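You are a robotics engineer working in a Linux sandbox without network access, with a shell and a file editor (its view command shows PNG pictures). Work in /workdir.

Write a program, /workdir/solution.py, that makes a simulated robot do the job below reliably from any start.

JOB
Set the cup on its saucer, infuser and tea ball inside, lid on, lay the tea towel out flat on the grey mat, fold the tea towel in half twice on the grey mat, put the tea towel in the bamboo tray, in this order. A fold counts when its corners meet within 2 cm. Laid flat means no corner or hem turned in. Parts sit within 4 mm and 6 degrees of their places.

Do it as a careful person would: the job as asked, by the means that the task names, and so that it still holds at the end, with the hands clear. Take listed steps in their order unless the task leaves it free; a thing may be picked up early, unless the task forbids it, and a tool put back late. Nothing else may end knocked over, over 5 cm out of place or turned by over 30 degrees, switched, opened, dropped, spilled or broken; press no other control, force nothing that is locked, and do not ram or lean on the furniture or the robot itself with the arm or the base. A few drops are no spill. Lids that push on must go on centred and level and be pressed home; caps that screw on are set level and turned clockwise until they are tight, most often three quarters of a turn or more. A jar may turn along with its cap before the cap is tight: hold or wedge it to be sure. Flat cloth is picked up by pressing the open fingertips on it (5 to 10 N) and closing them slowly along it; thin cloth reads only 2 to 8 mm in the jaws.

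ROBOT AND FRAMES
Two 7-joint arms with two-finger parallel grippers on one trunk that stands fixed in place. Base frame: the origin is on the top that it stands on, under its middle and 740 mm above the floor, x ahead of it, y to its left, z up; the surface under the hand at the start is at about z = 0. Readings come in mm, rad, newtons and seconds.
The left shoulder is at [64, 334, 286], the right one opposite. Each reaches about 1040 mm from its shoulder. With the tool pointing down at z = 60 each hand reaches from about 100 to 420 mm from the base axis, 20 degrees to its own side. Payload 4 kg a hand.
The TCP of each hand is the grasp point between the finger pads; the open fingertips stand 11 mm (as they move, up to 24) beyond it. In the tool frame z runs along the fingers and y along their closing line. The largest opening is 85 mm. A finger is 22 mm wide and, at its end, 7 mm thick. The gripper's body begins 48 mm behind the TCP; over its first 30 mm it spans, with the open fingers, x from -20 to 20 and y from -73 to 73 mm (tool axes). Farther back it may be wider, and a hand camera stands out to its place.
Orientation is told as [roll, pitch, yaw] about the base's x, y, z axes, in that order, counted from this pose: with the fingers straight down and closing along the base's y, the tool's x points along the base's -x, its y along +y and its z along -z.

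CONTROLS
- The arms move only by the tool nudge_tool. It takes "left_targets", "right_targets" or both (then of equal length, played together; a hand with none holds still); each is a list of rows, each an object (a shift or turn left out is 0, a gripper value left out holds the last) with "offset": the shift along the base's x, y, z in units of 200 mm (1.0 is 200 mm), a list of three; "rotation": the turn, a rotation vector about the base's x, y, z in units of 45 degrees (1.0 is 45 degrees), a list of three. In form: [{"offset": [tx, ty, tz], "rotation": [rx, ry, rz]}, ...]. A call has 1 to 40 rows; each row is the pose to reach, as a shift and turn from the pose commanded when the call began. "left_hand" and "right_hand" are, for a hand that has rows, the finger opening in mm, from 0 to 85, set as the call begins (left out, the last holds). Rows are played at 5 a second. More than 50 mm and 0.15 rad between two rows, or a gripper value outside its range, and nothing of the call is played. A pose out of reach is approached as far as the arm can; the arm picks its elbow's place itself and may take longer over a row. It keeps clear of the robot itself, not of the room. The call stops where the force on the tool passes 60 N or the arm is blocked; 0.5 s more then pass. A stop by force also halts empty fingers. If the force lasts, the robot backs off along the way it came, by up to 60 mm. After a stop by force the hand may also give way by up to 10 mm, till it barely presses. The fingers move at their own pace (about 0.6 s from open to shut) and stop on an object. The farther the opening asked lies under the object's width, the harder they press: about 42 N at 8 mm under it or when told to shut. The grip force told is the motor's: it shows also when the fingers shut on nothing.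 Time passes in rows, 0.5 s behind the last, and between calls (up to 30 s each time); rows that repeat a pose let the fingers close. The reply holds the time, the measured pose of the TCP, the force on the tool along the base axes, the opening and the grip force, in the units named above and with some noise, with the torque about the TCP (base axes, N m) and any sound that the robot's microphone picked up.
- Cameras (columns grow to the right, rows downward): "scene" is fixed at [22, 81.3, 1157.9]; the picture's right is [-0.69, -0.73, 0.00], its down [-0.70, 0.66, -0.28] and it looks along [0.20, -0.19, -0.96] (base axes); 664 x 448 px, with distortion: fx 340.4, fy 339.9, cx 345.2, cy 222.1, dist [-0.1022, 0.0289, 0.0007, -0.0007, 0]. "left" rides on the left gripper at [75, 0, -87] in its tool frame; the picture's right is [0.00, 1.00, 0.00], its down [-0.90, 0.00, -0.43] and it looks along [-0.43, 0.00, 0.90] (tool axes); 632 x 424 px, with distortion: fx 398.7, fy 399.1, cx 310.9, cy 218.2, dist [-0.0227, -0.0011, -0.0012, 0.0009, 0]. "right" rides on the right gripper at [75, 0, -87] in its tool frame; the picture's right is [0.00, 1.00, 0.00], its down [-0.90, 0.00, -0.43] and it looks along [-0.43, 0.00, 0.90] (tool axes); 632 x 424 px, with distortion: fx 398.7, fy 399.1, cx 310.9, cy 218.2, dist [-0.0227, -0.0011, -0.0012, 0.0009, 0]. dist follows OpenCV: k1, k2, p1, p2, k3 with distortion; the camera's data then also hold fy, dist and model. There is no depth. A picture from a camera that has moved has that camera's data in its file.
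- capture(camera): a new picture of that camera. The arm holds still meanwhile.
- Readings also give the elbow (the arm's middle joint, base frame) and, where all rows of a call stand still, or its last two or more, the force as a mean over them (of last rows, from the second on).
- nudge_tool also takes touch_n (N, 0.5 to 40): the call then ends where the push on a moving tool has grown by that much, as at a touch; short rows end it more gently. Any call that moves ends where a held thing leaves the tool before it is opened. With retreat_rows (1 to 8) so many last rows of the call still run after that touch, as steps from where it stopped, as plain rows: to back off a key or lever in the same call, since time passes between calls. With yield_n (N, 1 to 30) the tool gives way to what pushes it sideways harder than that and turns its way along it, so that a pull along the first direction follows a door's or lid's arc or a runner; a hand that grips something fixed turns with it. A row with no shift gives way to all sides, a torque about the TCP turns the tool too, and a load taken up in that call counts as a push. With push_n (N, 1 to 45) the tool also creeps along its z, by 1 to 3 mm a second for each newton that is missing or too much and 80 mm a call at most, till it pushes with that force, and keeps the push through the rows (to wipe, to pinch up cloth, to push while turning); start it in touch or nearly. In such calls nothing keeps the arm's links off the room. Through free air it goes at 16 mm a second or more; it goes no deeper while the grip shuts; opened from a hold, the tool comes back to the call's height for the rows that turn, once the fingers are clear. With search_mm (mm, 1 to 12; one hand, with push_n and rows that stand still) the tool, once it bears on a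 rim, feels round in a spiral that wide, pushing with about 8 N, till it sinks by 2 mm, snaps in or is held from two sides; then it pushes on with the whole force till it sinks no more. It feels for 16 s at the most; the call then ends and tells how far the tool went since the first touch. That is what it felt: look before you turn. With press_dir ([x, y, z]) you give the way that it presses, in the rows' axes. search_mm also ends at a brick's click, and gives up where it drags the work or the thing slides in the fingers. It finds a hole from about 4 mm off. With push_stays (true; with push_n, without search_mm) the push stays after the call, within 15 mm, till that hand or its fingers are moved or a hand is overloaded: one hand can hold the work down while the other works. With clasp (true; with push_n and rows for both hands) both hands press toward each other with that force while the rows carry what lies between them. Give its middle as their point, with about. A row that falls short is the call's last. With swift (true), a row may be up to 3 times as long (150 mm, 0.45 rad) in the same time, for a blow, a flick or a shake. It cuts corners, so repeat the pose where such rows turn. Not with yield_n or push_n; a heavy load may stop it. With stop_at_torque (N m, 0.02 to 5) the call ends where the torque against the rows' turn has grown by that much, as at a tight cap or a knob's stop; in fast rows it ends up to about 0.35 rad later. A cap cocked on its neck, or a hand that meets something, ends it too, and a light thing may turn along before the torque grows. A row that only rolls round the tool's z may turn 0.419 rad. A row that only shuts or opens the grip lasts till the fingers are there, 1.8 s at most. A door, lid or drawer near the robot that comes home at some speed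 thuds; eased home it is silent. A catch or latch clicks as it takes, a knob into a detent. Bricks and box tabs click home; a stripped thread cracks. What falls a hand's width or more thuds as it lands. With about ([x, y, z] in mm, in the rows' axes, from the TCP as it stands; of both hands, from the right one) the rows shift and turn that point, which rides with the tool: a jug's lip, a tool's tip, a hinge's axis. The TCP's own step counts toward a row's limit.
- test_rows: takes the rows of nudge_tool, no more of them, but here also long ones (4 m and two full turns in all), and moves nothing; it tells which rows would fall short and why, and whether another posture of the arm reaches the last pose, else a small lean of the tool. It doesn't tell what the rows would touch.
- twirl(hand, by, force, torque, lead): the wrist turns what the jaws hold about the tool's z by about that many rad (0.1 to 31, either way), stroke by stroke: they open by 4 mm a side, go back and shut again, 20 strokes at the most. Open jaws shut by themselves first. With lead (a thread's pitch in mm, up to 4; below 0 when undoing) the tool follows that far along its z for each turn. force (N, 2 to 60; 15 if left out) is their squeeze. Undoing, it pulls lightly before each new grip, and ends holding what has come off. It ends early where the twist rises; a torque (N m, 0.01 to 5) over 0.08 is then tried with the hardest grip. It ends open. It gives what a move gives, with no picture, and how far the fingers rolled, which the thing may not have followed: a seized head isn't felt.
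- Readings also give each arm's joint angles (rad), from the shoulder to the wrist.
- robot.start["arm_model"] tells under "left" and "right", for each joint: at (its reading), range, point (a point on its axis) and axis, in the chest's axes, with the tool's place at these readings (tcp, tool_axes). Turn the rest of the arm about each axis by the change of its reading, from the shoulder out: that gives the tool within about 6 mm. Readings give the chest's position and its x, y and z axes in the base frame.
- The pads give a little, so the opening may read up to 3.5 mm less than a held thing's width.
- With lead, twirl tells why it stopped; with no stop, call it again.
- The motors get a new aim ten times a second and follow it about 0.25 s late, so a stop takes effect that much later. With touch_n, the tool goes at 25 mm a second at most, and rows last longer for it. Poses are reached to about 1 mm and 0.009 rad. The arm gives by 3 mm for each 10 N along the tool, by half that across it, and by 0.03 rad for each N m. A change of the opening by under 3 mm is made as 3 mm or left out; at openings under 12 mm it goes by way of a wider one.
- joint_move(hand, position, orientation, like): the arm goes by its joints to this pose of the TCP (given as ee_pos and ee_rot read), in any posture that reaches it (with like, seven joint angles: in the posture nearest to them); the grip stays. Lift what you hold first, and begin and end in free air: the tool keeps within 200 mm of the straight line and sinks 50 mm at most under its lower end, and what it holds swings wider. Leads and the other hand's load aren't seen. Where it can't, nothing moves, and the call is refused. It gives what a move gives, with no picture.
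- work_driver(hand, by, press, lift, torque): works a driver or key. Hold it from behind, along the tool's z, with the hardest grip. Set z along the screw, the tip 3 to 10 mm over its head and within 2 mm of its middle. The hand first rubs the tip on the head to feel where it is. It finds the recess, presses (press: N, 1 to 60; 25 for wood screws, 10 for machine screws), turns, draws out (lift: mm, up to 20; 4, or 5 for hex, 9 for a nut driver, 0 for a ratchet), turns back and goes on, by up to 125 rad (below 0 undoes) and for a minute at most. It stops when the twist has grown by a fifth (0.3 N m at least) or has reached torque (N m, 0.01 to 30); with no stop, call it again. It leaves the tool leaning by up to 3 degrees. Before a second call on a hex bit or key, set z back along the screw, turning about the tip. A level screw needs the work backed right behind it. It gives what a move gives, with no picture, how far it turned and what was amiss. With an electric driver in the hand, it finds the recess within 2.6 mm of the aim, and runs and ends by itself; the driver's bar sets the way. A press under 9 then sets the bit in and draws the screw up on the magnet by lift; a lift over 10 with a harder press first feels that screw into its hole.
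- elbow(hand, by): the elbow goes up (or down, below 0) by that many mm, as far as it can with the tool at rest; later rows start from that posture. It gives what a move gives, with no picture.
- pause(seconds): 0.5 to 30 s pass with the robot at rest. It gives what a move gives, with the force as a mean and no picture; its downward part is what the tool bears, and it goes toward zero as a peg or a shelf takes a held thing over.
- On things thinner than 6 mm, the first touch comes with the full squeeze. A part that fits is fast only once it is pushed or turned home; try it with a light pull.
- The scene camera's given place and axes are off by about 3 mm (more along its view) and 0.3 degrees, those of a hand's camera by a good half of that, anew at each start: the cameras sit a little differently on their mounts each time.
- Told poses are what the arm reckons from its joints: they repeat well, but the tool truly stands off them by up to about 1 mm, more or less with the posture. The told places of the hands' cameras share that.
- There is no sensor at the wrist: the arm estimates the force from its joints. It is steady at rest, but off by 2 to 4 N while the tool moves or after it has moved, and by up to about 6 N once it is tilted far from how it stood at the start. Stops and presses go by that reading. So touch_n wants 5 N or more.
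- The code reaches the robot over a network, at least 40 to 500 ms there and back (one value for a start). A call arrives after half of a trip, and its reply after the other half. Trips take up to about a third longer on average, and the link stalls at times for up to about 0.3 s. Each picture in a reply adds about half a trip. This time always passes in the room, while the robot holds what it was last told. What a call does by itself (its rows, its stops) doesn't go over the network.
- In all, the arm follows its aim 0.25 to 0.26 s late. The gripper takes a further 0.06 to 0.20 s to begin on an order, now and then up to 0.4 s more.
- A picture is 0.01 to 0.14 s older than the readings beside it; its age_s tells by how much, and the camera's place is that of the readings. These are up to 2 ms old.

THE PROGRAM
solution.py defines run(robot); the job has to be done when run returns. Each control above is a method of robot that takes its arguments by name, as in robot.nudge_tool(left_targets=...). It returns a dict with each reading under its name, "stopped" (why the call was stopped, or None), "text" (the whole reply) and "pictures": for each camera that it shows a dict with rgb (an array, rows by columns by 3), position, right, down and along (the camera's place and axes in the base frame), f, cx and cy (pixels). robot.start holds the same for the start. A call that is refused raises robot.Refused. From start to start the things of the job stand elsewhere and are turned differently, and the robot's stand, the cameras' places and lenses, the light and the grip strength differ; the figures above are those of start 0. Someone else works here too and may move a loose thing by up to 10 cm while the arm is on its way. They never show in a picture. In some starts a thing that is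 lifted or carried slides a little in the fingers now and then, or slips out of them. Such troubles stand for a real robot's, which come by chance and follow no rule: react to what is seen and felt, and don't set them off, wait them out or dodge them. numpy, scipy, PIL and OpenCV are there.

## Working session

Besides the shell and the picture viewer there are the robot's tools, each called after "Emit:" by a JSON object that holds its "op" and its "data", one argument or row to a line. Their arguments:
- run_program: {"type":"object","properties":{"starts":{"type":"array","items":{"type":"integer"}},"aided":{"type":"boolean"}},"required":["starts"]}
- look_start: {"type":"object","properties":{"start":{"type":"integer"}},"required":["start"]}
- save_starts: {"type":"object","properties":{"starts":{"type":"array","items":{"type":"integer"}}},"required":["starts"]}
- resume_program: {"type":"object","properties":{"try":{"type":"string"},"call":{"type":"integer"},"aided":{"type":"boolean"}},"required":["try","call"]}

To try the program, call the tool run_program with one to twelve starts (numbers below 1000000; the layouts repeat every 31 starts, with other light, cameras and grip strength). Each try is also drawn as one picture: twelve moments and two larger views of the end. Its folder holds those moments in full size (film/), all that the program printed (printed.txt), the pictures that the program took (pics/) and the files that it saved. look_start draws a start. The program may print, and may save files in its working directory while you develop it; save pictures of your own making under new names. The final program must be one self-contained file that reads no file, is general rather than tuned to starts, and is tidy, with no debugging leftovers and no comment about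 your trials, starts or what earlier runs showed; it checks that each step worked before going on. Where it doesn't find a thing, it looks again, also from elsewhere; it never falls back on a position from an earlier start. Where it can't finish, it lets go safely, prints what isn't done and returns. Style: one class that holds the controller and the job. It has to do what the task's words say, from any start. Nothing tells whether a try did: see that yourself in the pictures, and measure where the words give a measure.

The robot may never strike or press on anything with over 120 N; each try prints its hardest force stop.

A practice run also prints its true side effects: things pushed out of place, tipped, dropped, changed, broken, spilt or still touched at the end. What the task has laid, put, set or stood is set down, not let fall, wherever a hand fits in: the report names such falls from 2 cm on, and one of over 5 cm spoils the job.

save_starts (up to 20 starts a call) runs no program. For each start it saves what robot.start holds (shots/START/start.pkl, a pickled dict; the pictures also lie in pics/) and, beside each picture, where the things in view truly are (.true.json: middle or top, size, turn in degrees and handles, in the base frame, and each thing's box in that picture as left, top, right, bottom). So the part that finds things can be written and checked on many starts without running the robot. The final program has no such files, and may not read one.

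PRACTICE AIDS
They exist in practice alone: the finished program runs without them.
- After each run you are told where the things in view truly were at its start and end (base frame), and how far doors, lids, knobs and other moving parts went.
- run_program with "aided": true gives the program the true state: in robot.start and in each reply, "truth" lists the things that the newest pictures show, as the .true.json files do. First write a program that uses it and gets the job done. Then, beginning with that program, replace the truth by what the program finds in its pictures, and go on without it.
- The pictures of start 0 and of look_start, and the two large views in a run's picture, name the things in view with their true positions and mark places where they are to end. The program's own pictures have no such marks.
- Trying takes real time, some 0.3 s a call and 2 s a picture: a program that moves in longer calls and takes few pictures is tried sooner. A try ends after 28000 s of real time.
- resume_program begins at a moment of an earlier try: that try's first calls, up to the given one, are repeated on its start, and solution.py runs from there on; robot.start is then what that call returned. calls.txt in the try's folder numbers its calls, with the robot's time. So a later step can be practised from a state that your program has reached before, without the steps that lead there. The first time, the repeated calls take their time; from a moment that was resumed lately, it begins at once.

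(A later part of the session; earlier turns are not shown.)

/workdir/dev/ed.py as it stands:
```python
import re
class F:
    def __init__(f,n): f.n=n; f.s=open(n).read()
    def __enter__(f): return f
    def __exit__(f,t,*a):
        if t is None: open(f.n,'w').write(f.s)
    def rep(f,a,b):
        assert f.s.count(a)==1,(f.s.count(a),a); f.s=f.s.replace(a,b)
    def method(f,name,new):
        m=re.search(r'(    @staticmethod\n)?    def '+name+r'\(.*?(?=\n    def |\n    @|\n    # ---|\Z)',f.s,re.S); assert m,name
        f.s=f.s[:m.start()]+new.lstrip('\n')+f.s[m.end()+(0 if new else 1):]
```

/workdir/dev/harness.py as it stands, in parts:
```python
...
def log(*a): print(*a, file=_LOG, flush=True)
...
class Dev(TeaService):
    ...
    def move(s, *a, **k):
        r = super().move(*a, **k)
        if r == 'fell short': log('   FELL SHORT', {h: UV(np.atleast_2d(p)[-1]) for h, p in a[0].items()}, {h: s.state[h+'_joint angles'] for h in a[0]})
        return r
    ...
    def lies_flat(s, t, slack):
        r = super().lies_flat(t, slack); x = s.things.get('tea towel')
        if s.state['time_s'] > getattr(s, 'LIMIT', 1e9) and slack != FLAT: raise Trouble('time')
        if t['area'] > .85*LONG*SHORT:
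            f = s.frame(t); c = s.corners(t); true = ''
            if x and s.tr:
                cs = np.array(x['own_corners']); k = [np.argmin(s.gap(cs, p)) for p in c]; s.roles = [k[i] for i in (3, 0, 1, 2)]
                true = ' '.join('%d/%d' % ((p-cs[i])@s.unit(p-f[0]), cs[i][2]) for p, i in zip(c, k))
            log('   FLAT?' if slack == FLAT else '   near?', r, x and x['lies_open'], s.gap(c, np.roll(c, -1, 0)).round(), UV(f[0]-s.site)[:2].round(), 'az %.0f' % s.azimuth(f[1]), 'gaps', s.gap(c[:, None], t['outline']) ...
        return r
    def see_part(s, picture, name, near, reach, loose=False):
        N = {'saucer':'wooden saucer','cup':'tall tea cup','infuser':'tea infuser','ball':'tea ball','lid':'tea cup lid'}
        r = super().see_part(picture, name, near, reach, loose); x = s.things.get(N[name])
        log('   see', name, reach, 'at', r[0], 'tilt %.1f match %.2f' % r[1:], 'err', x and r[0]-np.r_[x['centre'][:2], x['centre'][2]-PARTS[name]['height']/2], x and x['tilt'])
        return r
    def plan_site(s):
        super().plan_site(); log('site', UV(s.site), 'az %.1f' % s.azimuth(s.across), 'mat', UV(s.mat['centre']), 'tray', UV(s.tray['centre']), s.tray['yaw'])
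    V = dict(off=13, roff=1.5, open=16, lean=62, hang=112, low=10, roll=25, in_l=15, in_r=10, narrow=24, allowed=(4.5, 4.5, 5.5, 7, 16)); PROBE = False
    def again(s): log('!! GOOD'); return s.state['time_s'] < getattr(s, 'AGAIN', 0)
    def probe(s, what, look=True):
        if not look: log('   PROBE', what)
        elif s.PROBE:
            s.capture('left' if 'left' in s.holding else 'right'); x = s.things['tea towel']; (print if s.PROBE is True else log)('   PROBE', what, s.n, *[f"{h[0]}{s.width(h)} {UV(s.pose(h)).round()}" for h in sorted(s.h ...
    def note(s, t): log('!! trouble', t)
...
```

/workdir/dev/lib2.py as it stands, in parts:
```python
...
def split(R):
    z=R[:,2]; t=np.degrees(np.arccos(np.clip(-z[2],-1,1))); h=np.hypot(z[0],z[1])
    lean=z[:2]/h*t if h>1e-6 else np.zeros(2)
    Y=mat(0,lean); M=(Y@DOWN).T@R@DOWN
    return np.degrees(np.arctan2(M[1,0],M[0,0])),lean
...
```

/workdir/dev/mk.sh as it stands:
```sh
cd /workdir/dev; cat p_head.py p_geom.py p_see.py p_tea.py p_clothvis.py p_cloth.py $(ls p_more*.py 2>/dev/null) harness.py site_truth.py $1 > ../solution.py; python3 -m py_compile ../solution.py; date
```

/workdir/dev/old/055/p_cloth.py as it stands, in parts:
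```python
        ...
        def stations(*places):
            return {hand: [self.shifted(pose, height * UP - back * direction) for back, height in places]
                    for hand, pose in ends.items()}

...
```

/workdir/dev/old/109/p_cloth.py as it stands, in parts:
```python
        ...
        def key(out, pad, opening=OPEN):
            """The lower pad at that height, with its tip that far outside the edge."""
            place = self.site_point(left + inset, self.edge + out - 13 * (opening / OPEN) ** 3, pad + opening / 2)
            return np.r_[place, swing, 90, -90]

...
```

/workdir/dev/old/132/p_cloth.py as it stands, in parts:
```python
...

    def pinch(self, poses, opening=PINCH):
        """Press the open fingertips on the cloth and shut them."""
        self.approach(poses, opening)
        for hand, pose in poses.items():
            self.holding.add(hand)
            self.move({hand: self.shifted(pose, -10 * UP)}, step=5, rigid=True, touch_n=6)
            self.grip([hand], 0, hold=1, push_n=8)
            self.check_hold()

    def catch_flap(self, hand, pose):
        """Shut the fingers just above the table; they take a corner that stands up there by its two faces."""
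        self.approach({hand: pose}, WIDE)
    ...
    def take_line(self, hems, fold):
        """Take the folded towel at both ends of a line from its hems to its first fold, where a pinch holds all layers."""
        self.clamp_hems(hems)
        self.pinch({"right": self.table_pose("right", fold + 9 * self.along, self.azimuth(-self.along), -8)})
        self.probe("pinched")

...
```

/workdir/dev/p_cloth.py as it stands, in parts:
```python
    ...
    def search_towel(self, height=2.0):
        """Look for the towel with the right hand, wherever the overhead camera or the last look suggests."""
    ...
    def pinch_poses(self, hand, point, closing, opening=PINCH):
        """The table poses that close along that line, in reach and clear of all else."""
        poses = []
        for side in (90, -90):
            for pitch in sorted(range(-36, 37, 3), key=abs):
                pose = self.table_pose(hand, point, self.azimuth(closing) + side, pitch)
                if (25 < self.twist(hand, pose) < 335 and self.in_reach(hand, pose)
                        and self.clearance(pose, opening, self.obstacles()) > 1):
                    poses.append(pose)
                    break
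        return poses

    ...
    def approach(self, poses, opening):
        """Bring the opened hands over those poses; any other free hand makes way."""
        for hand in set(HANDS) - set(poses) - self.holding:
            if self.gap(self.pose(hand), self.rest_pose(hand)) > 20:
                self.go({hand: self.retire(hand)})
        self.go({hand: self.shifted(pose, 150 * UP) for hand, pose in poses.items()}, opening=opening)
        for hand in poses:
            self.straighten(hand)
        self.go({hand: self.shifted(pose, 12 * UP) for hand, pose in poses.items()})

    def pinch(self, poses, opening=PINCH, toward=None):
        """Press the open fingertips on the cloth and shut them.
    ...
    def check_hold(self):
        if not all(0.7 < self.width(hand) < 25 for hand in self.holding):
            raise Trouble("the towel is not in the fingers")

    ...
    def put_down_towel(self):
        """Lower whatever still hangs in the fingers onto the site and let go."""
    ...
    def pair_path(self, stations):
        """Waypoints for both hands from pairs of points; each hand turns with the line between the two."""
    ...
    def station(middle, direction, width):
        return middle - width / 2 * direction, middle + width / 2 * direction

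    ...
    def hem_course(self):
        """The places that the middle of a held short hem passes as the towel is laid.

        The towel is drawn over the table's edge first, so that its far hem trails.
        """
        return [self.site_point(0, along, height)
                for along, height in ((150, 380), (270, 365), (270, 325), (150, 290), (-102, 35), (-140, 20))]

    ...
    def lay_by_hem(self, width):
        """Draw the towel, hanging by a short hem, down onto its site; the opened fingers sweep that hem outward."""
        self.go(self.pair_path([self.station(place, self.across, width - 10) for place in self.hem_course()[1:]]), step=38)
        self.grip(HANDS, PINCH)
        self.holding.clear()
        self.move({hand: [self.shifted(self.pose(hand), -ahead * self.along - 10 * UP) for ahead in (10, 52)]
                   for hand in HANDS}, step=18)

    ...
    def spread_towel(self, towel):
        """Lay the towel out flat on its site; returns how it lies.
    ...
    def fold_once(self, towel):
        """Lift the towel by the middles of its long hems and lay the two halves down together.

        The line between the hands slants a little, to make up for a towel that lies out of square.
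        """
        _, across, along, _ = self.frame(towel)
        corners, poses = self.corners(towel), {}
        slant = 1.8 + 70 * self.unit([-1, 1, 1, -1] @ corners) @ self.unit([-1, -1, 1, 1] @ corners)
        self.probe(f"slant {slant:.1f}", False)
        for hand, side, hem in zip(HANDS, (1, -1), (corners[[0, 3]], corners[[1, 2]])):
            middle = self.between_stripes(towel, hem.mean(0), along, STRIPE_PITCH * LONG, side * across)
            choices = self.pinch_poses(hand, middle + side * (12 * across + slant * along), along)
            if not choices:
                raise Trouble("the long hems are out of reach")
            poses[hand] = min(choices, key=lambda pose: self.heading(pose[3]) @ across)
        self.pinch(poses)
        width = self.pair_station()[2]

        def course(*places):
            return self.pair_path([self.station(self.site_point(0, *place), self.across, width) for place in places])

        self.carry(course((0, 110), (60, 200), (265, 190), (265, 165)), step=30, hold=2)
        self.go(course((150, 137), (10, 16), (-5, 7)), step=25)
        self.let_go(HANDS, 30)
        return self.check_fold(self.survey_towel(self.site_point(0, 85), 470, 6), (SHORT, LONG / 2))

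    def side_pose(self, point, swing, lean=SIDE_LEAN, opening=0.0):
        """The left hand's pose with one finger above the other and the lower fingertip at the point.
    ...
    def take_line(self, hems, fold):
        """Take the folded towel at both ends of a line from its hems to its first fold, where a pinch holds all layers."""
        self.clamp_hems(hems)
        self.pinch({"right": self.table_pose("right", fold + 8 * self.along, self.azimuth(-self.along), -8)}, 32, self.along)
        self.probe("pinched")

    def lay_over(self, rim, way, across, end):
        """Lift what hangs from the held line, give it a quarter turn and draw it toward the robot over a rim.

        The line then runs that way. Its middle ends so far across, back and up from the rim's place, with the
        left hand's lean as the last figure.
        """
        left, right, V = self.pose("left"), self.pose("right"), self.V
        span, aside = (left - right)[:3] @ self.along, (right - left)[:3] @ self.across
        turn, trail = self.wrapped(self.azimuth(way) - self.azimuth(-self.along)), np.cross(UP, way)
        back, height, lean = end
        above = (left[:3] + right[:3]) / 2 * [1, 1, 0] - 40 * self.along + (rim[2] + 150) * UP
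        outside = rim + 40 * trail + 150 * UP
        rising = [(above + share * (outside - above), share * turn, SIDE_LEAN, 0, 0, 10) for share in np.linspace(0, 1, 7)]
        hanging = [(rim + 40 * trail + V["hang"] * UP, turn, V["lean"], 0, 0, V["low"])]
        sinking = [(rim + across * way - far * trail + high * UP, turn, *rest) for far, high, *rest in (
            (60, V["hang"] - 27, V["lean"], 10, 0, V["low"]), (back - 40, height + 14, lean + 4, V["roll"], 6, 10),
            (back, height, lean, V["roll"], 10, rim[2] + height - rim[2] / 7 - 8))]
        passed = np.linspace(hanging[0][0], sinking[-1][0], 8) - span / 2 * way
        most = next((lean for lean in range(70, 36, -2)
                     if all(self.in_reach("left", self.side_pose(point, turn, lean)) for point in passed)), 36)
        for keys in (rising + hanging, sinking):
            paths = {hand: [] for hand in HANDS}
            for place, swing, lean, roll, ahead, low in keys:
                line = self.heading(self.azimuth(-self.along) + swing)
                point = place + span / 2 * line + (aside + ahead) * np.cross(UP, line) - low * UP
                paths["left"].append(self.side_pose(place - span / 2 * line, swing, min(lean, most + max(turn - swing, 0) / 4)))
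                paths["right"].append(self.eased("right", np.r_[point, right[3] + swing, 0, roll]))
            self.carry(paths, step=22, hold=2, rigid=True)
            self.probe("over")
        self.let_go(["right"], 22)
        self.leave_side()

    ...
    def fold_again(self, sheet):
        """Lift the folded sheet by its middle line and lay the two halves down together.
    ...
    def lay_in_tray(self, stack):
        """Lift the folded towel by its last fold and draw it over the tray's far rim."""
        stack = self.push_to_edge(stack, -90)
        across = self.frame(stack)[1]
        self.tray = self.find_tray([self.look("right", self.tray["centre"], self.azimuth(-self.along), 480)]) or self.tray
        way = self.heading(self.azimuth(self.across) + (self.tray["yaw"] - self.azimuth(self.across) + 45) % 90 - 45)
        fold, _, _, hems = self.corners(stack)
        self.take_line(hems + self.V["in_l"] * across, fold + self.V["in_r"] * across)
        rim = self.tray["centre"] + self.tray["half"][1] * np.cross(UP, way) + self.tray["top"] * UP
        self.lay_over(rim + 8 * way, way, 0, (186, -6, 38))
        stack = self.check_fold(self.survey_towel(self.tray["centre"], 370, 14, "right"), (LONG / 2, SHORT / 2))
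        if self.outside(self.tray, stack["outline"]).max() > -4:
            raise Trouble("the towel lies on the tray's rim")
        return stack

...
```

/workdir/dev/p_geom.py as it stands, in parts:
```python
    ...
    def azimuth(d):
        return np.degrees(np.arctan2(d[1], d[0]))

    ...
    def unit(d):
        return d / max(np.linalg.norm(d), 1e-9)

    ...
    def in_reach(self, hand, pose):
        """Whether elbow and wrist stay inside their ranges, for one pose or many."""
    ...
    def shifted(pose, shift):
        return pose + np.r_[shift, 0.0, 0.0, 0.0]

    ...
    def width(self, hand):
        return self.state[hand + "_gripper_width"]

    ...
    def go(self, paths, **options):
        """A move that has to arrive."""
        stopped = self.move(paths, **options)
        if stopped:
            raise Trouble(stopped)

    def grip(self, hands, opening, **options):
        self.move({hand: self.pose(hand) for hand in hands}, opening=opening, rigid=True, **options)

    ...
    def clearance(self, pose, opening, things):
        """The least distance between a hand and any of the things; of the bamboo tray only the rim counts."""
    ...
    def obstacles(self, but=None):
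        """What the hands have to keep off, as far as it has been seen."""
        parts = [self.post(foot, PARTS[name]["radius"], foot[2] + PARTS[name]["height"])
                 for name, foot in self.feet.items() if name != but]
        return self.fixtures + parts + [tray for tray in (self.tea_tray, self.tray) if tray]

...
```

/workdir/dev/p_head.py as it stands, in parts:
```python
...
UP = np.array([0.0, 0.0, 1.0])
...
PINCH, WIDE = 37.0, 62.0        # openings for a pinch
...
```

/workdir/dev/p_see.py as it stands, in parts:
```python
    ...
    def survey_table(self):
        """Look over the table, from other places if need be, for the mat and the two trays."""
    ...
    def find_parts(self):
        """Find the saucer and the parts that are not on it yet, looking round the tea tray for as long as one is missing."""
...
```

```bash
cd /workdir/dev; mkdir -p old/138; cp p_*.py harness.py old/138/
cat > e1.py <<'EOF'
from ed import F
with F('p_cloth.py') as f:
    f.rep('''                        and self.clearance(pose, opening, self.obstacles()) > 1):''',
          '''                        and min(self.clearance(pose, share * opening, self.obstacles()) for share in (0, 0.5, 1)) > 2):''')
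    f.rep('''        self.go({hand: self.shifted(pose, 12 * UP) for hand, pose in poses.items()})
''','''        lower = {hand: self.shifted(pose, 12 * UP) for hand, pose in poses.items()}
        if all(self.clearance(pose, opening, self.obstacles()) > 7 for pose in lower.values()):
            return self.go(lower)
        self.go({hand: self.shifted(pose, 35 * UP) for hand, pose in poses.items()})
        self.go(lower, step=5, touch_n=12)
''')
    f.method('pinch','''    def pinch(self, poses, opening=PINCH):
        """Press the open fingertips on the cloth and shut them."""
        self.approach(poses, opening)
        for hand, pose in poses.items():
            self.holding.add(hand)
            self.move({hand: self.shifted(pose, -10 * UP)}, step=5, rigid=True, touch_n=6)
            self.grip([hand], 0, hold=1, push_n=8)
            if self.width(hand) < 0.7:
                self.missed.append(pose)
            self.check_hold()
''')
    f.rep('''self.azimuth(-self.along), -8)}, 32, self.along)''','''self.azimuth(-self.along), -8)})''')
    f.rep('''fold + 8 * self.along''','''fold + 9 * self.along''')
    f.rep('''        self.go(self.pair_path([self.station(place, self.across, width - 10) for place in self.hem_course()[1:]]), step=38)
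''','''        stations = [self.station(place, self.across, width - 10) for place in self.hem_course()[1:]]
        stations[1][0][2] -= self.V["tilt"]
        self.go(self.pair_path(stations), step=38)
''')
    f.rep('''slant = 1.8 + 70 * self.unit''','''slant = 0.01 + 70 * self.unit''')
    f.rep('''        self.probe(f"slant {slant:.1f}", False)
''','''        self.probe(f"shear {slant / 1.22:.1f}", False)
        slant = np.clip(slant + 1.8, -2, 3)
''')
    f.rep('''def lay_over(self, rim, way, across, end):''','''def lay_over(self, rim, way, across, end, rise=0.0):''')
    f.rep('''SIDE_LEAN, 0, 0, 10) for share in np.linspace(0, 1, 7)]''','''SIDE_LEAN, 0, 0, 10 - rise) for share in np.linspace(0, 1, 7)]''')
    f.rep('''turn, V["lean"], 0, 0, V["low"])]''','''turn, V["lean"], 0, 0, V["low"] - rise)]''')
    f.rep('''V["lean"], 10, 0, V["low"]), (back''','''V["lean"], 10, 0, V["low"] - rise / 2), (back''')
    f.rep('''        passed = np.linspace(hanging[0][0], sinking[-1][0], 8) - span / 2 * way
        most = next((lean for lean in range(70, 36, -2)
                     if all(self.in_reach("left", self.side_pose(point, turn, lean)) for point in passed)), 36)
        for keys in (rising + hanging, sinking):
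''','''        ends = [np.r_[key[0], key[1:]] for key in hanging + sinking]
        sinking = [(row[:3], *row[3:]) for a, b, count in zip(ends, ends[1:], (3, 3, 1)) for row in np.linspace(a, b, count + 1)[1:]]
        for keys in (rising + hanging, sinking):
''')
    f.rep('''                paths["left"].append(self.side_pose(place - span / 2 * line, swing, min(lean, most + max(turn - swing, 0) / 4)))
''','''                tries = [self.side_pose(place - span / 2 * line, swing, less) for less in np.arange(lean, 33, -1.0)]
                paths["left"].append(next((pose for pose in tries if self.in_reach("left", pose)), tries[-1]))
''')
    f.rep('''self.lay_over(rim + 8 * way, way, 0, (186, -6, 38))''','''self.lay_over(rim + 8 * way, way, 0, (206 - self.V["in_l"], -6, 38), self.V["in_l"] - 15)''')
with F('harness.py') as f:
    f.rep('off=13, roff=1.5','tilt=0, off=16, roff=3')
    f.rep("""'az %.0f' % s.azimuth(f[1]), 'gaps'""","""'az %.0f' % s.azimuth(f[1]), 'shear %.1f' % (57.3*s.unit([-1,1,1,-1]@c)@s.unit([-1,-1,1,1]@c)), 'gaps'""")
EOF
python3 e1.py && cat > z2.py <<'EOF'
def experiment(s):
    n=int(os.getcwd().split('start')[-1]); s.PROBE=2
    k=[125,129,131,134,148,154,157,164,170,175,180,183].index(n)
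    s.V=dict(s.V,tilt=[25,45,65][k%3],in_l=[27,40][k%2]); log('>> variant',s.V['tilt'],s.V['in_l'])
    s.LIMIT=240; s.survey_table(); s.find_parts()
    try:
        s.plan_site(); t=s.spread_towel(s.search_towel()); s.lay_in_tray(s.fold_again(s.fold_once(t)))
    except Trouble as t: s.note(t); s.put_down_towel()
    log('DONE',s.state['time_s'])
EOF
bash mk.sh z2.py; sed -n '/def lay_over/,/def leave_side/p' p_cloth.py; cat p_tea.py | head -160
```

```text
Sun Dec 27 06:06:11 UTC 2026
    def lay_over(self, rim, way, across, end, rise=0.0):
        """Lift what hangs from the held line, give it a quarter turn and draw it toward the robot over a rim.

        The line then runs that way. Its middle ends so far across, back and up from the rim's place, with the
        left hand's lean as the last figure.
        """
        left, right, V = self.pose("left"), self.pose("right"), self.V
        span, aside = (left - right)[:3] @ self.along, (right - left)[:3] @ self.across
        turn, trail = self.wrapped(self.azimuth(way) - self.azimuth(-self.along)), np.cross(UP, way)
        back, height, lean = end
        above = (left[:3] + right[:3]) / 2 * [1, 1, 0] - 40 * self.along + (rim[2] + 150) * UP
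        outside = rim + 40 * trail + 150 * UP
        rising = [(above + share * (outside - above), share * turn, SIDE_LEAN, 0, 0, 10 - rise) for share in np.linspace(0, 1, 7)]
        hanging = [(rim + 40 * trail + V["hang"] * UP, turn, V["lean"], 0, 0, V["low"] - rise)]
        sinking = [(rim + across * way - far * trail + high * UP, turn, *rest) for far, high, *rest in (
            (60, V["hang"] - 27, V["lean"], 10, 0, V["low"] - rise / 2), (back - 40, height + 14, lean + 4, V["roll"], 6, 10),
            (back, height, lean, V["roll"], 10, rim[2] + height - rim[2] / 7 - 8))]
        ends = [np.r_[key[0], key[1:]] for key in hanging + sinking]
        sinking = [(row[:3], *row[3:]) for a, b, count in zip(ends, ends[1:], (3, 3, 1)) for row in np.linspace(a, b, count + 1)[1:]]
        for keys in (rising + hanging, sinking):
            paths = {hand: [] for hand in HANDS}
            for place, swing, lean, roll, ahead, low in keys:
                line = self.heading(self.azimuth(-self.along) + swing)
                point = place + span / 2 * line + (aside + ahead) * np.cross(UP, line) - low * UP
                tries = [self.side_pose(place - span / 2 * line, swing, less) for less in np.arange(lean, 33, -1.0)]
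                paths["left"].append(next((pose for pose in tries if self.in_reach("left", pose)), tries[-1]))
                paths["right"].append(self.eased("right", np.r_[point, right[3] + swing, 0, roll]))
            self.carry(paths, step=22, hold=2, rigid=True)
            self.probe("over")
        self.let_go(["right"], 22)
        self.leave_side()

    def leave_side(self):

    # ------------------------------------------------------------------ the tea set

    def grasp_pose(self, name):
        """The left hand's pose on a part, as upright as reach allows and clear of all else there and at the saucer."""
        part, others, choices = PARTS[name], self.obstacles(name), []
        height, width = part["grip"]
        for yaw, pitch in product(range(120, 226, 15), range(10, 31, 2)):
            lift = (height + 11 * np.sin(np.radians(pitch))) * UP
            poses = [self.make_pose("left", foot + lift, yaw, pitch) for foot in (self.feet[name], self.seat(name))]
            room = min(self.clearance(poses[0], width + 20, [thing for thing in others if thing is not self.tea_tray]),
                       self.clearance(poses[1], width + 20, self.fixtures), 12)
            if all(self.in_reach("left", pose) and self.twist("left", pose) < 320 for pose in poses):
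                choices.append((pitch + abs(yaw - 165) / 10 - 2 * room, poses[0]))
        if not choices:
            raise Trouble(f"the {name} is out of reach")
        return min(choices, key=lambda choice: choice[0])[1]

    def seat(self, name):
        """Where a part's foot belongs."""
        base, height, _ = PARTS[name]["seat"]
        return self.feet[base] + height * UP

    def way_over(self, goal, name, hang):
        """Waypoints that keep the left hand, and a part whose foot hangs that far under it, low but clear."""
        start, others = self.pose("left"), self.obstacles(name)
        path = np.linspace(start, goal, 3 + int(self.gap(start, goal) / 25))
        berth = min(150, *np.hypot(*path[[0, -1], :2].T))
        path[:, :2] *= np.maximum(berth / np.hypot(*path[:, :2].T), 1)[:, None]
        for pose in path:
            under = [thing["top"] for thing in others[len(self.fixtures):]
                     if self.outside(thing, pose[:3]) < PARTS[name]["radius"] + 55]
            pose[2] = max(under, default=0) + hang + 12
        path[-1] = goal
        path[:-1, 2] = np.maximum(path[:-1, 2], path[1:, 2])
        return [self.raised("left", path[0, 2]), *path[1:]]

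    def pick_up(self, name):
        """Grip a part, after a last look from just above it. Returns its foot's place from the fingertips."""
        part = PARTS[name]
        height, width = part["grip"]
        for _ in range(4):
            grasp, expected = self.grasp_pose(name), self.feet[name]
            hover = self.shifted(grasp, (part["height"] + 28 - height) * UP)
            travel = max(145, hover[2]) * UP
            self.go({"left": [self.raised("left", travel[2]), self.shifted(hover, travel - hover[2] * UP), hover]},
                    opening=width + 20)
            foot = self.spot_part(self.capture("left"), name, expected, 30, 0.25)
            if foot is None:
                del self.feet[name]
                self.find_parts()
                continue
            self.feet[name] = foot
            if self.gap(foot, expected) > 10:
                continue
            grasp, hover = (self.shifted(pose, foot - expected) for pose in (grasp, hover))
            self.go({"left": self.shifted(hover, -15 * UP)}, rigid=True)
            self.move({"left": grasp}, step=8, rigid=True, touch_n=6)
            if self.pose("left")[2] < grasp[2] + 3:
                self.grip(["left"], 0, hold=1)
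                if abs(self.width("left") - width) < 4.5:
                    self.holding.add("left")
                    return foot - self.pose("left")[:3]
            self.release(name)
        raise Trouble(f"the {name} cannot be gripped")

    def release(self, name):
        self.grip(["left"], PARTS[name]["grip"][1] + 18)
        self.holding.discard("left")
        self.move({"left": self.shifted(self.pose("left"), 45 * UP)})

    def line_up(self, name, offset):
        """See the held part and its base in one picture; returns the hand's pose that seats it, and the new offset."""
        base, height, _ = PARTS[name]["seat"]
        if abs(self.width("left") - PARTS[name]["grip"][1]) > 5:
            raise Trouble(f"the {name} slipped out")
        picture, pose = self.capture("left"), self.pose("left")
        target, _, match = self.see_part(picture, base, self.feet[base], 25)
        if match < 0.1:
            raise Trouble(f"the {base} is not where it was")
        foot, tilt, match = self.see_part(picture, name, pose[:3] + offset, 10, name in ("cup", "infuser"))
        if match < 0.12:
            raise Trouble(f"the {name} sits badly in the fingers")
        self.note_place(base, np.r_[target[:2], self.feet[base][2]])
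        offset = Rotation.from_rotvec(-tilt * picture["right"], degrees=True).apply(foot - pose[:3])
        return np.r_[target + height * UP - offset, pose[3], pose[4] + tilt, pose[5]], offset

    def set_down(self, name, offset):
        """Carry the held part over its base and lower it until it is felt to sit."""
        base, height, slack = PARTS[name]["seat"]
        rise = PARTS[base]["height"] - height
        seated = np.r_[self.seat(name) - offset, self.pose("left")[3:]]
        self.go({"left": self.way_over(self.shifted(seated, (rise + 26) * UP), name, -offset[2])}, step=28, rigid=True)
        for _ in range(3):
            seated, offset = self.line_up(name, offset)
            aim = self.shifted(seated, 0.8 * self.heading(seated[3]))
            self.go({"left": [self.shifted(aim, (rise + above) * UP) for above in (20, 7)]}, step=15, rigid=True)
            if slack is None:
                # The fingers do not fit into the infuser: they stop at its rim.
                self.move({"left": self.shifted(aim, (rise - PARTS[name]["grip"][0]) * UP)}, step=4, rigid=True, touch_n=5)
                return self.release(name)
            self.move({"left": self.shifted(aim, -5 * UP)}, step=4, rigid=True, touch_n=5)
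            if self.pose("left")[2] < seated[2] + slack:
                return self.release(name)
            self.go({"left": self.shifted(self.pose("left"), (seated[2] + rise + 26 - self.pose("left")[2]) * UP)},
                    step=10, rigid=True)
        raise Trouble(f"the {name} does not go onto the {base}")

    def put_back(self, name, offset):
        """Stand a part that is still in the fingers where it was picked up."""
        if self.width("left") > PARTS[name]["grip"][1] - 8:
            back = np.r_[self.feet[name] - offset, self.pose("left")[3:]]
            self.move({"left": self.way_over(self.shifted(back, 20 * UP), name, -offset[2])}, step=28)
            self.move({"left": self.shifted(back, -6 * UP)}, step=4, touch_n=5)
        self.release(name)

    def check_stack(self):
        """Look from above at the stack, and strike off the parts at its top that are not in their places.

        One that stands there askew is taken up from there again; one that is gone is looked for.
        """
        picture = self.look("left", self.feet["saucer"] * [1, 1, 0] + 70 * UP, 165, 240)
        saucer = self.spot_part(picture, "saucer", self.feet["saucer"], 110, 0.15)
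        if saucer is not None:
            self.note_place("saucer", saucer)
        while self.stacked:
            name = self.stacked[-1]
            seat, play = self.seat(name), 15 if name == "ball" else 3.5
            foot, _, match = self.see_part(picture, name, seat, 25)
            if match > (0.5 if name == "lid" else 0.25) and abs(foot[2] - seat[2]) < play + 7:
                ray = foot + PARTS[name]["edges"][0][1] * UP - picture["position"]
                self.feet[name] = foot + ray * (seat[2] - foot[2]) / ray[2]
                if self.gap(foot, seat) > play:
                    self.note(f"the {self.stacked.pop()} sits askew")
                break
            self.note(f"the {self.stacked.pop()} is not in its place")
            del self.feet[name]
        if saucer is None or len(self.feet) < len(PARTS):
            self.find_parts()

    def assemble(self):
        """Stack the parts in their order; one that does not go in is put back and gripped anew."""
        self.find_parts()
        for _ in range(3 * len(ORDER)):
            name = ORDER[len(self.stacked)]
            offset = self.pick_up(name)
            try:
                self.set_down(name, offset)
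                self.feet[name] = self.seat(name)
                self.stacked.append(name)
            except Trouble as trouble:
                self.note(trouble)
                self.put_back(name, offset)
            self.check_stack()
            if len(self.stacked) == len(ORDER):
                return
        raise Trouble(f"the {ORDER[len(self.stacked)]} does not stay in its place")
```

Emit:
{"op": "run_program", "data": {
  "starts": [125,129,131,134,148,154,157,164,170,175,180,183],
  "aided": true
}}

```text
start 125: the program ran to its end; ended at 341 s after 149 calls; force stops 0; side effects: none; picture: runs/139_start125/film.png
truly, at the start (base frame, mm): wooden saucer middle [117.0, -133.0, 8.0], turned -60.0 degrees; tall tea cup middle [160.0, 39.0, 39.0], turned 42.0 degrees; tea infuser middle [99.0, 108.0, 29.0], turned 42.0 degrees; tea ball middle [170.0, 171.0, 16.0], turned 42.0 degrees; tea cup lid middle [231.0, 103.0, 19.0], turned 42.0 degrees; tea towel middle [531.0, -667.0, 18.0], its own corners [[549.0, -780.0, 1.0], [497.0, -696.0, 3.0], [507.0, -511.0, 1.0], [498.0, -713.0, 6.0]], 20% lying open; grey mat top [300.0, -223.0, 0.0], turned 135.0 degrees; towel basket top [629.0, -344.0, 4.0], turned 134.0 degrees; bamboo tray middle [629.0, -344.0, 14.0], turned 134.0 degrees; black tray middle [164.0, 103.0, 7.0], turned 132.0 degrees
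truly, at the end (base frame, mm): wooden saucer middle [117.0, -133.0, 8.0], turned -60.0 degrees; tall tea cup middle [160.0, 39.0, 39.0], turned 42.0 degrees; tea infuser middle [99.0, 108.0, 29.0], turned 42.0 degrees; tea ball middle [170.0, 171.0, 16.0], turned 42.0 degrees; tea cup lid middle [231.0, 103.0, 19.0], turned 42.0 degrees; tea towel middle [612.0, -351.0, 9.0], its own corners [[610.0, -239.0, 9.0], [599.0, -241.0, 8.0], [602.0, -244.0, 11.0], [592.0, -248.0, 5.0]], 27% lying open; grey mat top [300.0, -223.0, 0.0], turned 135.0 degrees; towel basket top [629.0, -344.0, 4.0], turned 134.0 degrees; bamboo tray middle [629.0, -344.0, 14.0], turned 134.0 degrees; black tray middle [164.0, 103.0, 7.0], turned 132.0 degrees

start 129: the program ran to its end; ended at 387 s after 165 calls; force stops 0; side effects: none; picture: runs/139_start129/film.png
truly, at the start (base frame, mm): wooden saucer middle [135.0, -119.0, 8.0], turned 115.0 degrees; tall tea cup middle [181.0, 44.0, 39.0], turned 46.0 degrees; tea infuser middle [115.0, 108.0, 29.0], turned 46.0 degrees; tea ball middle [180.0, 176.0, 16.0], turned 46.0 degrees; tea cup lid middle [247.0, 113.0, 19.0], turned 46.0 degrees; tea towel middle [475.0, -642.0, 17.0], its own corners [[579.0, -726.0, 1.0], [470.0, -665.0, 1.0], [389.0, -542.0, 1.0], [386.0, -724.0, 1.0]], 32% lying open; grey mat top [300.0, -223.0, 0.0], turned 135.0 degrees; towel basket top [623.0, -352.0, 4.0], turned 133.0 degrees; bamboo tray middle [623.0, -352.0, 14.0], turned 133.0 degrees
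truly, at the end (base frame, mm): wooden saucer middle [135.0, -119.0, 8.0], turned 115.0 degrees; tall tea cup middle [181.0, 44.0, 39.0], turned 46.0 degrees; tea infuser middle [115.0, 108.0, 29.0], turned 46.0 degrees; tea ball middle [180.0, 176.0, 16.0], turned 46.0 degrees; tea cup lid middle [247.0, 113.0, 19.0], turned 46.0 degrees; tea towel middle [614.0, -348.0, 9.0], its own corners [[596.0, -251.0, 27.0], [599.0, -262.0, 5.0], [612.0, -231.0, 7.0], [603.0, -246.0, 19.0]], 27% lying open; grey mat top [300.0, -223.0, 0.0], turned 135.0 degrees; towel basket top [623.0, -352.0, 4.0], turned 133.0 degrees; bamboo tray middle [623.0, -352.0, 14.0], turned 133.0 degrees; black tray middle [180.0, 108.0, 7.0], turned 136.0 degrees

start 131: the program ran to its end; ended at 375 s after 151 calls; force stops 0; side effects: none; picture: runs/139_start131/film.png
truly, at the start (base frame, mm): wooden saucer middle [73.0, -134.0, 8.0], turned -56.0 degrees; tall tea cup middle [213.0, 26.0, 39.0], turned 48.0 degrees; tea infuser middle [145.0, 87.0, 29.0], turned 48.0 degrees; tea ball middle [208.0, 158.0, 16.0], turned 48.0 degrees; tea cup lid middle [276.0, 97.0, 19.0], turned 48.0 degrees; tea towel middle [500.0, -614.0, 22.0], its own corners [[539.0, -705.0, 1.0], [477.0, -616.0, 1.0], [482.0, -472.0, 2.0], [453.0, -681.0, 22.0]], 19% lying open; grey mat top [300.0, -223.0, 0.0], turned 135.0 degrees; towel basket top [606.0, -327.0, 4.0], turned 138.0 degrees; bamboo tray middle [606.0, -327.0, 14.0], turned 138.0 degrees
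truly, at the end (base frame, mm): wooden saucer middle [73.0, -134.0, 8.0], turned -56.0 degrees; tall tea cup middle [213.0, 26.0, 39.0], turned 48.0 degrees; tea infuser middle [145.0, 87.0, 29.0], turned 48.0 degrees; tea ball middle [208.0, 158.0, 16.0], turned 48.0 degrees; tea cup lid middle [276.0, 97.0, 19.0], turned 48.0 degrees; tea towel middle [594.0, -326.0, 8.0], its own corners [[570.0, -222.0, 5.0], [562.0, -220.0, 10.0], [568.0, -218.0, 12.0], [587.0, -216.0, 8.0]], 28% lying open; grey mat top [300.0, -223.0, 0.0], turned 135.0 degrees; towel basket top [606.0, -327.0, 4.0], turned 138.0 degrees; bamboo tray middle [606.0, -327.0, 14.0], turned 138.0 degrees; black tray middle [210.0, 89.0, 7.0], turned 138.0 degrees

start 134: the program ran to its end; ended at 421 s after 195 calls; force stops 0; side effects: none; picture: runs/139_start134/film.png
truly, at the start (base frame, mm): wooden saucer middle [89.0, -119.0, 8.0], turned -100.0 degrees; tall tea cup middle [209.0, 31.0, 39.0], turned 59.0 degrees; tea infuser middle [131.0, 78.0, 29.0], turned 59.0 degrees; tea ball middle [179.0, 159.0, 16.0], turned 59.0 degrees; tea cup lid middle [258.0, 112.0, 19.0], turned 59.0 degrees; tea towel middle [581.0, -656.0, 18.0], its own corners [[640.0, -762.0, 1.0], [571.0, -669.0, 1.0], [521.0, -505.0, 1.0], [599.0, -690.0, 46.0]], 21% lying open; grey mat top [300.0, -223.0, 0.0], turned 135.0 degrees; towel basket top [621.0, -339.0, 4.0], turned 136.0 degrees; black tray middle [194.0, 92.0, 7.0], turned 149.0 degrees; bamboo tray middle [621.0, -339.0, 14.0], turned 136.0 degrees
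truly, at the end (base frame, mm): wooden saucer middle [89.0, -119.0, 8.0], turned -100.0 degrees; tall tea cup middle [209.0, 31.0, 39.0], turned 59.0 degrees; tea infuser middle [131.0, 78.0, 29.0], turned 59.0 degrees; tea ball middle [179.0, 159.0, 16.0], turned 59.0 degrees; tea cup lid middle [258.0, 112.0, 19.0], turned 59.0 degrees; tea towel middle [610.0, -337.0, 8.0], its own corners [[588.0, -229.0, 7.0], [577.0, -233.0, 9.0], [583.0, -229.0, 11.0], [606.0, -230.0, 15.0]], 27% lying open; grey mat top [300.0, -223.0, 0.0], turned 135.0 degrees; towel basket top [621.0, -339.0, 4.0], turned 136.0 degrees; bamboo tray middle [621.0, -339.0, 14.0], turned 136.0 degrees; black tray middle [194.0, 92.0, 7.0], turned 149.0 degrees

start 148: the program ran to its end; ended at 251 s after 94 calls; force stops 0; side effects: none; picture: runs/139_start148/film.png
truly, at the start (base frame, mm): wooden saucer middle [113.0, -56.0, 8.0], turned -45.0 degrees; tall tea cup middle [181.0, 75.0, 39.0], turned 44.0 degrees; tea infuser middle [117.0, 141.0, 29.0], turned 44.0 degrees; tea ball middle [186.0, 207.0, 16.0], turned 44.0 degrees; tea cup lid middle [250.0, 140.0, 19.0], turned 44.0 degrees; tea towel middle [510.0, -555.0, 20.0], its own corners [[589.0, -675.0, 1.0], [495.0, -571.0, 1.0], [466.0, -434.0, 1.0], [534.0, -566.0, 44.0]], 19% lying open; grey mat top [300.0, -152.0, 0.0], turned 135.0 degrees; towel basket top [616.0, -257.0, 4.0], turned 133.0 degrees; black tray middle [182.0, 138.0, 7.0], turned 134.0 degrees; bamboo tray middle [616.0, -257.0, 14.0], turned 133.0 degrees
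truly, at the end (base frame, mm): wooden saucer middle [113.0, -56.0, 8.0], turned -45.0 degrees; tall tea cup middle [181.0, 75.0, 39.0], turned 44.0 degrees; tea infuser middle [117.0, 141.0, 29.0], turned 44.0 degrees; tea ball middle [186.0, 207.0, 16.0], turned 44.0 degrees; tea cup lid middle [250.0, 140.0, 19.0], turned 44.0 degrees; tea towel middle [342.0, -92.0, 2.0], its own corners [[364.0, 139.0, 2.0], [568.0, -74.0, 1.0], [315.0, -318.0, 6.0], [201.0, -128.0, 4.0]], 96% lying open; grey mat top [300.0, -152.0, 0.0], turned 135.0 degrees; towel basket top [616.0, -257.0, 4.0], turned 133.0 degrees; bamboo tray middle [616.0, -257.0, 14.0], turned 133.0 degrees

start 154: the program ran to its end; ended at 251 s after 99 calls; force stops 0; side effects: none; picture: runs/139_start154/film.png
truly, at the start (base frame, mm): wooden saucer middle [72.0, -138.0, 8.0], turned 92.0 degrees; tall tea cup middle [141.0, 71.0, 39.0], turned 31.0 degrees; tea infuser middle [93.0, 150.0, 29.0], turned 31.0 degrees; tea ball middle [175.0, 199.0, 16.0], turned 31.0 degrees; tea cup lid middle [222.0, 120.0, 19.0], turned 31.0 degrees; tea towel middle [528.0, -610.0, 17.0], its own corners [[578.0, -713.0, 1.0], [507.0, -654.0, 4.0], [507.0, -433.0, 1.0], [470.0, -657.0, 1.0]], 28% lying open; grey mat top [265.0, -187.0, 0.0], turned 135.0 degrees; towel basket top [580.0, -311.0, 4.0], turned 135.0 degrees; bamboo tray middle [580.0, -311.0, 14.0], turned 135.0 degrees
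truly, at the end (base frame, mm): wooden saucer middle [72.0, -138.0, 8.0], turned 92.0 degrees; tall tea cup middle [141.0, 71.0, 39.0], turned 31.0 degrees; tea infuser middle [93.0, 150.0, 29.0], turned 31.0 degrees; tea ball middle [175.0, 199.0, 16.0], turned 31.0 degrees; tea cup lid middle [222.0, 120.0, 19.0], turned 31.0 degrees; tea towel middle [350.0, -150.0, 2.0], its own corners [[371.0, 80.0, 1.0], [573.0, -128.0, 12.0], [330.0, -378.0, 14.0], [128.0, -170.0, 17.0]], 100% lying open; grey mat top [265.0, -187.0, 0.0], turned 135.0 degrees; towel basket top [581.0, -312.0, 4.0], turned 135.0 degrees; bamboo tray middle [581.0, -312.0, 14.0], turned 135.0 degrees

start 157: the program ran to its end; ended at 322 s after 144 calls; force stops 0; side effects: none; picture: runs/139_start157/film.png
truly, at the start (base frame, mm): wooden saucer middle [89.0, -151.0, 8.0], turned -84.0 degrees; tall tea cup middle [197.0, 22.0, 39.0], turned 53.0 degrees; tea infuser middle [124.0, 77.0, 29.0], turned 53.0 degrees; tea ball middle [182.0, 153.0, 16.0], turned 53.0 degrees; tea cup lid middle [255.0, 97.0, 19.0], turned 53.0 degrees; tea towel middle [506.0, -640.0, 26.0], its own corners [[569.0, -730.0, 1.0], [549.0, -663.0, 1.0], [432.0, -496.0, 1.0], [510.0, -682.0, 46.0]], 17% lying open; grey mat top [301.0, -223.0, 0.0], turned 135.0 degrees; towel basket top [617.0, -324.0, 4.0], turned 136.0 degrees; bamboo tray middle [617.0, -324.0, 14.0], turned 136.0 degrees
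truly, at the end (base frame, mm): wooden saucer middle [89.0, -151.0, 8.0], turned -84.0 degrees; tall tea cup middle [197.0, 22.0, 39.0], turned 53.0 degrees; tea infuser middle [124.0, 77.0, 29.0], turned 53.0 degrees; tea ball middle [182.0, 153.0, 16.0], turned 53.0 degrees; tea cup lid middle [255.0, 97.0, 19.0], turned 53.0 degrees; tea towel middle [606.0, -323.0, 8.0], its own corners [[592.0, -208.0, 13.0], [598.0, -217.0, 13.0], [589.0, -220.0, 17.0], [578.0, -220.0, 6.0]], 27% lying open; grey mat top [301.0, -223.0, 0.0], turned 135.0 degrees; towel basket top [617.0, -324.0, 4.0], turned 136.0 degrees; bamboo tray middle [617.0, -324.0, 14.0], turned 136.0 degrees; black tray middle [189.0, 85.0, 7.0], turned 143.0 degrees

start 164: the program ran to its end; ended at 279 s after 116 calls; force stops 0; side effects: none; picture: runs/139_start164/film.png
truly, at the start (base frame, mm): wooden saucer middle [82.0, -120.0, 8.0], turned -179.0 degrees; tall tea cup middle [169.0, 15.0, 39.0], turned 46.0 degrees; tea infuser middle [103.0, 79.0, 29.0], turned 46.0 degrees; tea ball middle [169.0, 147.0, 16.0], turned 46.0 degrees; tea cup lid middle [235.0, 83.0, 19.0], turned 46.0 degrees; tea towel middle [512.0, -631.0, 20.0], its own corners [[523.0, -735.0, 1.0], [479.0, -658.0, 1.0], [503.0, -496.0, 1.0], [513.0, -653.0, 36.0]], 21% lying open; grey mat top [300.0, -223.0, 0.0], turned 135.0 degrees; towel basket top [596.0, -318.0, 4.0], turned 131.0 degrees; bamboo tray middle [596.0, -318.0, 14.0], turned 131.0 degrees; black tray middle [168.0, 78.0, 7.0], turned 136.0 degrees
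truly, at the end (base frame, mm): wooden saucer middle [82.0, -120.0, 8.0], turned -179.0 degrees; tall tea cup middle [169.0, 15.0, 39.0], turned 46.0 degrees; tea infuser middle [103.0, 79.0, 29.0], turned 46.0 degrees; tea ball middle [169.0, 147.0, 16.0], turned 46.0 degrees; tea cup lid middle [235.0, 83.0, 19.0], turned 46.0 degrees; tea towel middle [345.0, -162.0, 2.0], its own corners [[313.0, -384.0, 2.0], [136.0, -157.0, 1.0], [377.0, 66.0, 3.0], [570.0, -152.0, 12.0]], 99% lying open; grey mat top [300.0, -223.0, 0.0], turned 135.0 degrees; towel basket top [596.0, -318.0, 4.0], turned 131.0 degrees; bamboo tray middle [596.0, -318.0, 14.0], turned 131.0 degrees

start 170: the program ran to its end; ended at 354 s after 145 calls; force stops 0; side effects: none; picture: runs/139_start170/film.png
truly, at the start (base frame, mm): wooden saucer middle [115.0, -112.0, 8.0], turned 29.0 degrees; tall tea cup middle [182.0, 23.0, 39.0], turned 44.0 degrees; tea infuser middle [118.0, 89.0, 29.0], turned 44.0 degrees; tea ball middle [187.0, 155.0, 16.0], turned 44.0 degrees; tea cup lid middle [250.0, 89.0, 19.0], turned 44.0 degrees; tea towel middle [480.0, -566.0, 25.0], its own corners [[539.0, -680.0, 1.0], [490.0, -581.0, 1.0], [450.0, -434.0, 1.0], [402.0, -579.0, 50.0]], 19% lying open; grey mat top [300.0, -223.0, 0.0], turned 135.0 degrees; towel basket top [642.0, -355.0, 4.0], turned 137.0 degrees; bamboo tray middle [642.0, -355.0, 14.0], turned 137.0 degrees
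truly, at the end (base frame, mm): wooden saucer middle [115.0, -112.0, 8.0], turned 29.0 degrees; tall tea cup middle [182.0, 23.0, 39.0], turned 44.0 degrees; tea infuser middle [118.0, 89.0, 29.0], turned 44.0 degrees; tea ball middle [187.0, 155.0, 16.0], turned 44.0 degrees; tea cup lid middle [250.0, 89.0, 19.0], turned 44.0 degrees; tea towel middle [365.0, -191.0, 2.0], its own corners [[593.0, -159.0, 5.0], [378.0, 36.0, 1.0], [169.0, -240.0, 8.0], [349.0, -415.0, 1.0]], 98% lying open; grey mat top [300.0, -223.0, 0.0], turned 135.0 degrees; towel basket top [642.0, -355.0, 4.0], turned 137.0 degrees; bamboo tray middle [642.0, -355.0, 14.0], turned 137.0 degrees

start 175: the program ran to its end; ended at 304 s after 136 calls; force stops 0; side effects: none; picture: runs/139_start175/film.png
truly, at the start (base frame, mm): wooden saucer middle [80.0, -138.0, 8.0], turned -50.0 degrees; tall tea cup middle [204.0, 24.0, 39.0], turned 52.0 degrees; tea infuser middle [132.0, 81.0, 29.0], turned 52.0 degrees; tea ball middle [191.0, 156.0, 16.0], turned 52.0 degrees; tea cup lid middle [263.0, 99.0, 19.0], turned 52.0 degrees; tea towel middle [474.0, -576.0, 24.0], its own corners [[553.0, -658.0, 1.0], [464.0, -589.0, 1.0], [400.0, -447.0, 1.0], [462.0, -621.0, 50.0]], 19% lying open; grey mat top [300.0, -223.0, 0.0], turned 135.0 degrees; towel basket top [619.0, -336.0, 4.0], turned 131.0 degrees; bamboo tray middle [619.0, -336.0, 14.0], turned 131.0 degrees
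truly, at the end (base frame, mm): wooden saucer middle [80.0, -138.0, 8.0], turned -50.0 degrees; tall tea cup middle [204.0, 24.0, 39.0], turned 52.0 degrees; tea infuser middle [132.0, 81.0, 29.0], turned 52.0 degrees; tea ball middle [191.0, 156.0, 16.0], turned 52.0 degrees; tea cup lid middle [263.0, 99.0, 19.0], turned 52.0 degrees; tea towel middle [604.0, -337.0, 9.0], its own corners [[601.0, -221.0, 10.0], [595.0, -231.0, 12.0], [602.0, -235.0, 13.0], [586.0, -230.0, 7.0]], 27% lying open; grey mat top [300.0, -223.0, 0.0], turned 135.0 degrees; towel basket top [619.0, -336.0, 4.0], turned 131.0 degrees; bamboo tray middle [619.0, -336.0, 14.0], turned 131.0 degrees; black tray middle [197.0, 88.0, 7.0], turned 142.0 degrees

start 180: the program ran to its end; ended at 253 s after 100 calls; force stops 0; side effects: none; picture: runs/139_start180/film.png
truly, at the start (base frame, mm): wooden saucer middle [92.0, -77.0, 8.0], turned 132.0 degrees; tall tea cup middle [188.0, 22.0, 39.0], turned 40.0 degrees; tea infuser middle [129.0, 93.0, 29.0], turned 40.0 degrees; tea ball middle [202.0, 154.0, 16.0], turned 40.0 degrees; tea cup lid middle [261.0, 83.0, 19.0], turned 40.0 degrees; tea towel middle [484.0, -597.0, 17.0], its own corners [[569.0, -718.0, 1.0], [485.0, -611.0, 1.0], [437.0, -438.0, 1.0], [564.0, -557.0, 1.0]], 27% lying open; grey mat top [300.0, -223.0, 0.0], turned 135.0 degrees; towel basket top [622.0, -334.0, 4.0], turned 136.0 degrees; bamboo tray middle [622.0, -334.0, 14.0], turned 136.0 degrees
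truly, at the end (base frame, mm): wooden saucer middle [92.0, -77.0, 8.0], turned 132.0 degrees; tall tea cup middle [188.0, 22.0, 39.0], turned 40.0 degrees; tea infuser middle [129.0, 93.0, 29.0], turned 40.0 degrees; tea ball middle [202.0, 154.0, 16.0], turned 40.0 degrees; tea cup lid middle [261.0, 83.0, 19.0], turned 40.0 degrees; tea towel middle [450.0, -69.0, 2.0], its own corners [[402.0, 97.0, 1.0], [609.0, -114.0, -2.0], [614.0, -120.0, 1.0], [411.0, 89.0, 7.0]], 50% lying open; grey mat top [300.0, -223.0, 0.0], turned 135.0 degrees; towel basket top [622.0, -334.0, 4.0], turned 136.0 degrees; black tray middle [194.0, 86.0, 7.0], turned 130.0 degrees; bamboo tray middle [622.0, -334.0, 14.0], turned 136.0 degrees

start 183: the program ran to its end; ended at 361 s after 151 calls; force stops 0; side effects: none; picture: runs/139_start183/film.png
truly, at the start (base frame, mm): wooden saucer middle [90.0, -145.0, 8.0], turned -174.0 degrees; tall tea cup middle [188.0, 46.0, 39.0], turned 54.0 degrees; tea infuser middle [113.0, 101.0, 29.0], turned 54.0 degrees; tea ball middle [170.0, 177.0, 16.0], turned 54.0 degrees; tea cup lid middle [244.0, 123.0, 19.0], turned 54.0 degrees; tea towel middle [543.0, -613.0, 17.0], its own corners [[595.0, -744.0, 3.0], [531.0, -641.0, 1.0], [484.0, -478.0, 1.0], [607.0, -604.0, 1.0]], 25% lying open; grey mat top [301.0, -223.0, 0.0], turned 135.0 degrees; towel basket top [615.0, -346.0, 4.0], turned 135.0 degrees; bamboo tray middle [615.0, -346.0, 14.0], turned 135.0 degrees; black tray middle [178.0, 109.0, 7.0], turned 144.0 degrees
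truly, at the end (base frame, mm): wooden saucer middle [90.0, -145.0, 8.0], turned -174.0 degrees; tall tea cup middle [188.0, 46.0, 39.0], turned 54.0 degrees; tea infuser middle [113.0, 101.0, 29.0], turned 54.0 degrees; tea ball middle [170.0, 177.0, 16.0], turned 54.0 degrees; tea cup lid middle [244.0, 123.0, 19.0], turned 54.0 degrees; tea towel middle [599.0, -344.0, 9.0], its own corners [[580.0, -236.0, 5.0], [569.0, -242.0, 24.0], [566.0, -240.0, 6.0], [587.0, -235.0, 10.0]], 26% lying open; grey mat top [301.0, -223.0, 0.0], turned 135.0 degrees; towel basket top [615.0, -346.0, 4.0], turned 135.0 degrees; bamboo tray middle [615.0, -346.0, 14.0], turned 135.0 degrees; black tray middle [178.0, 109.0, 7.0], turned 144.0 degrees
```

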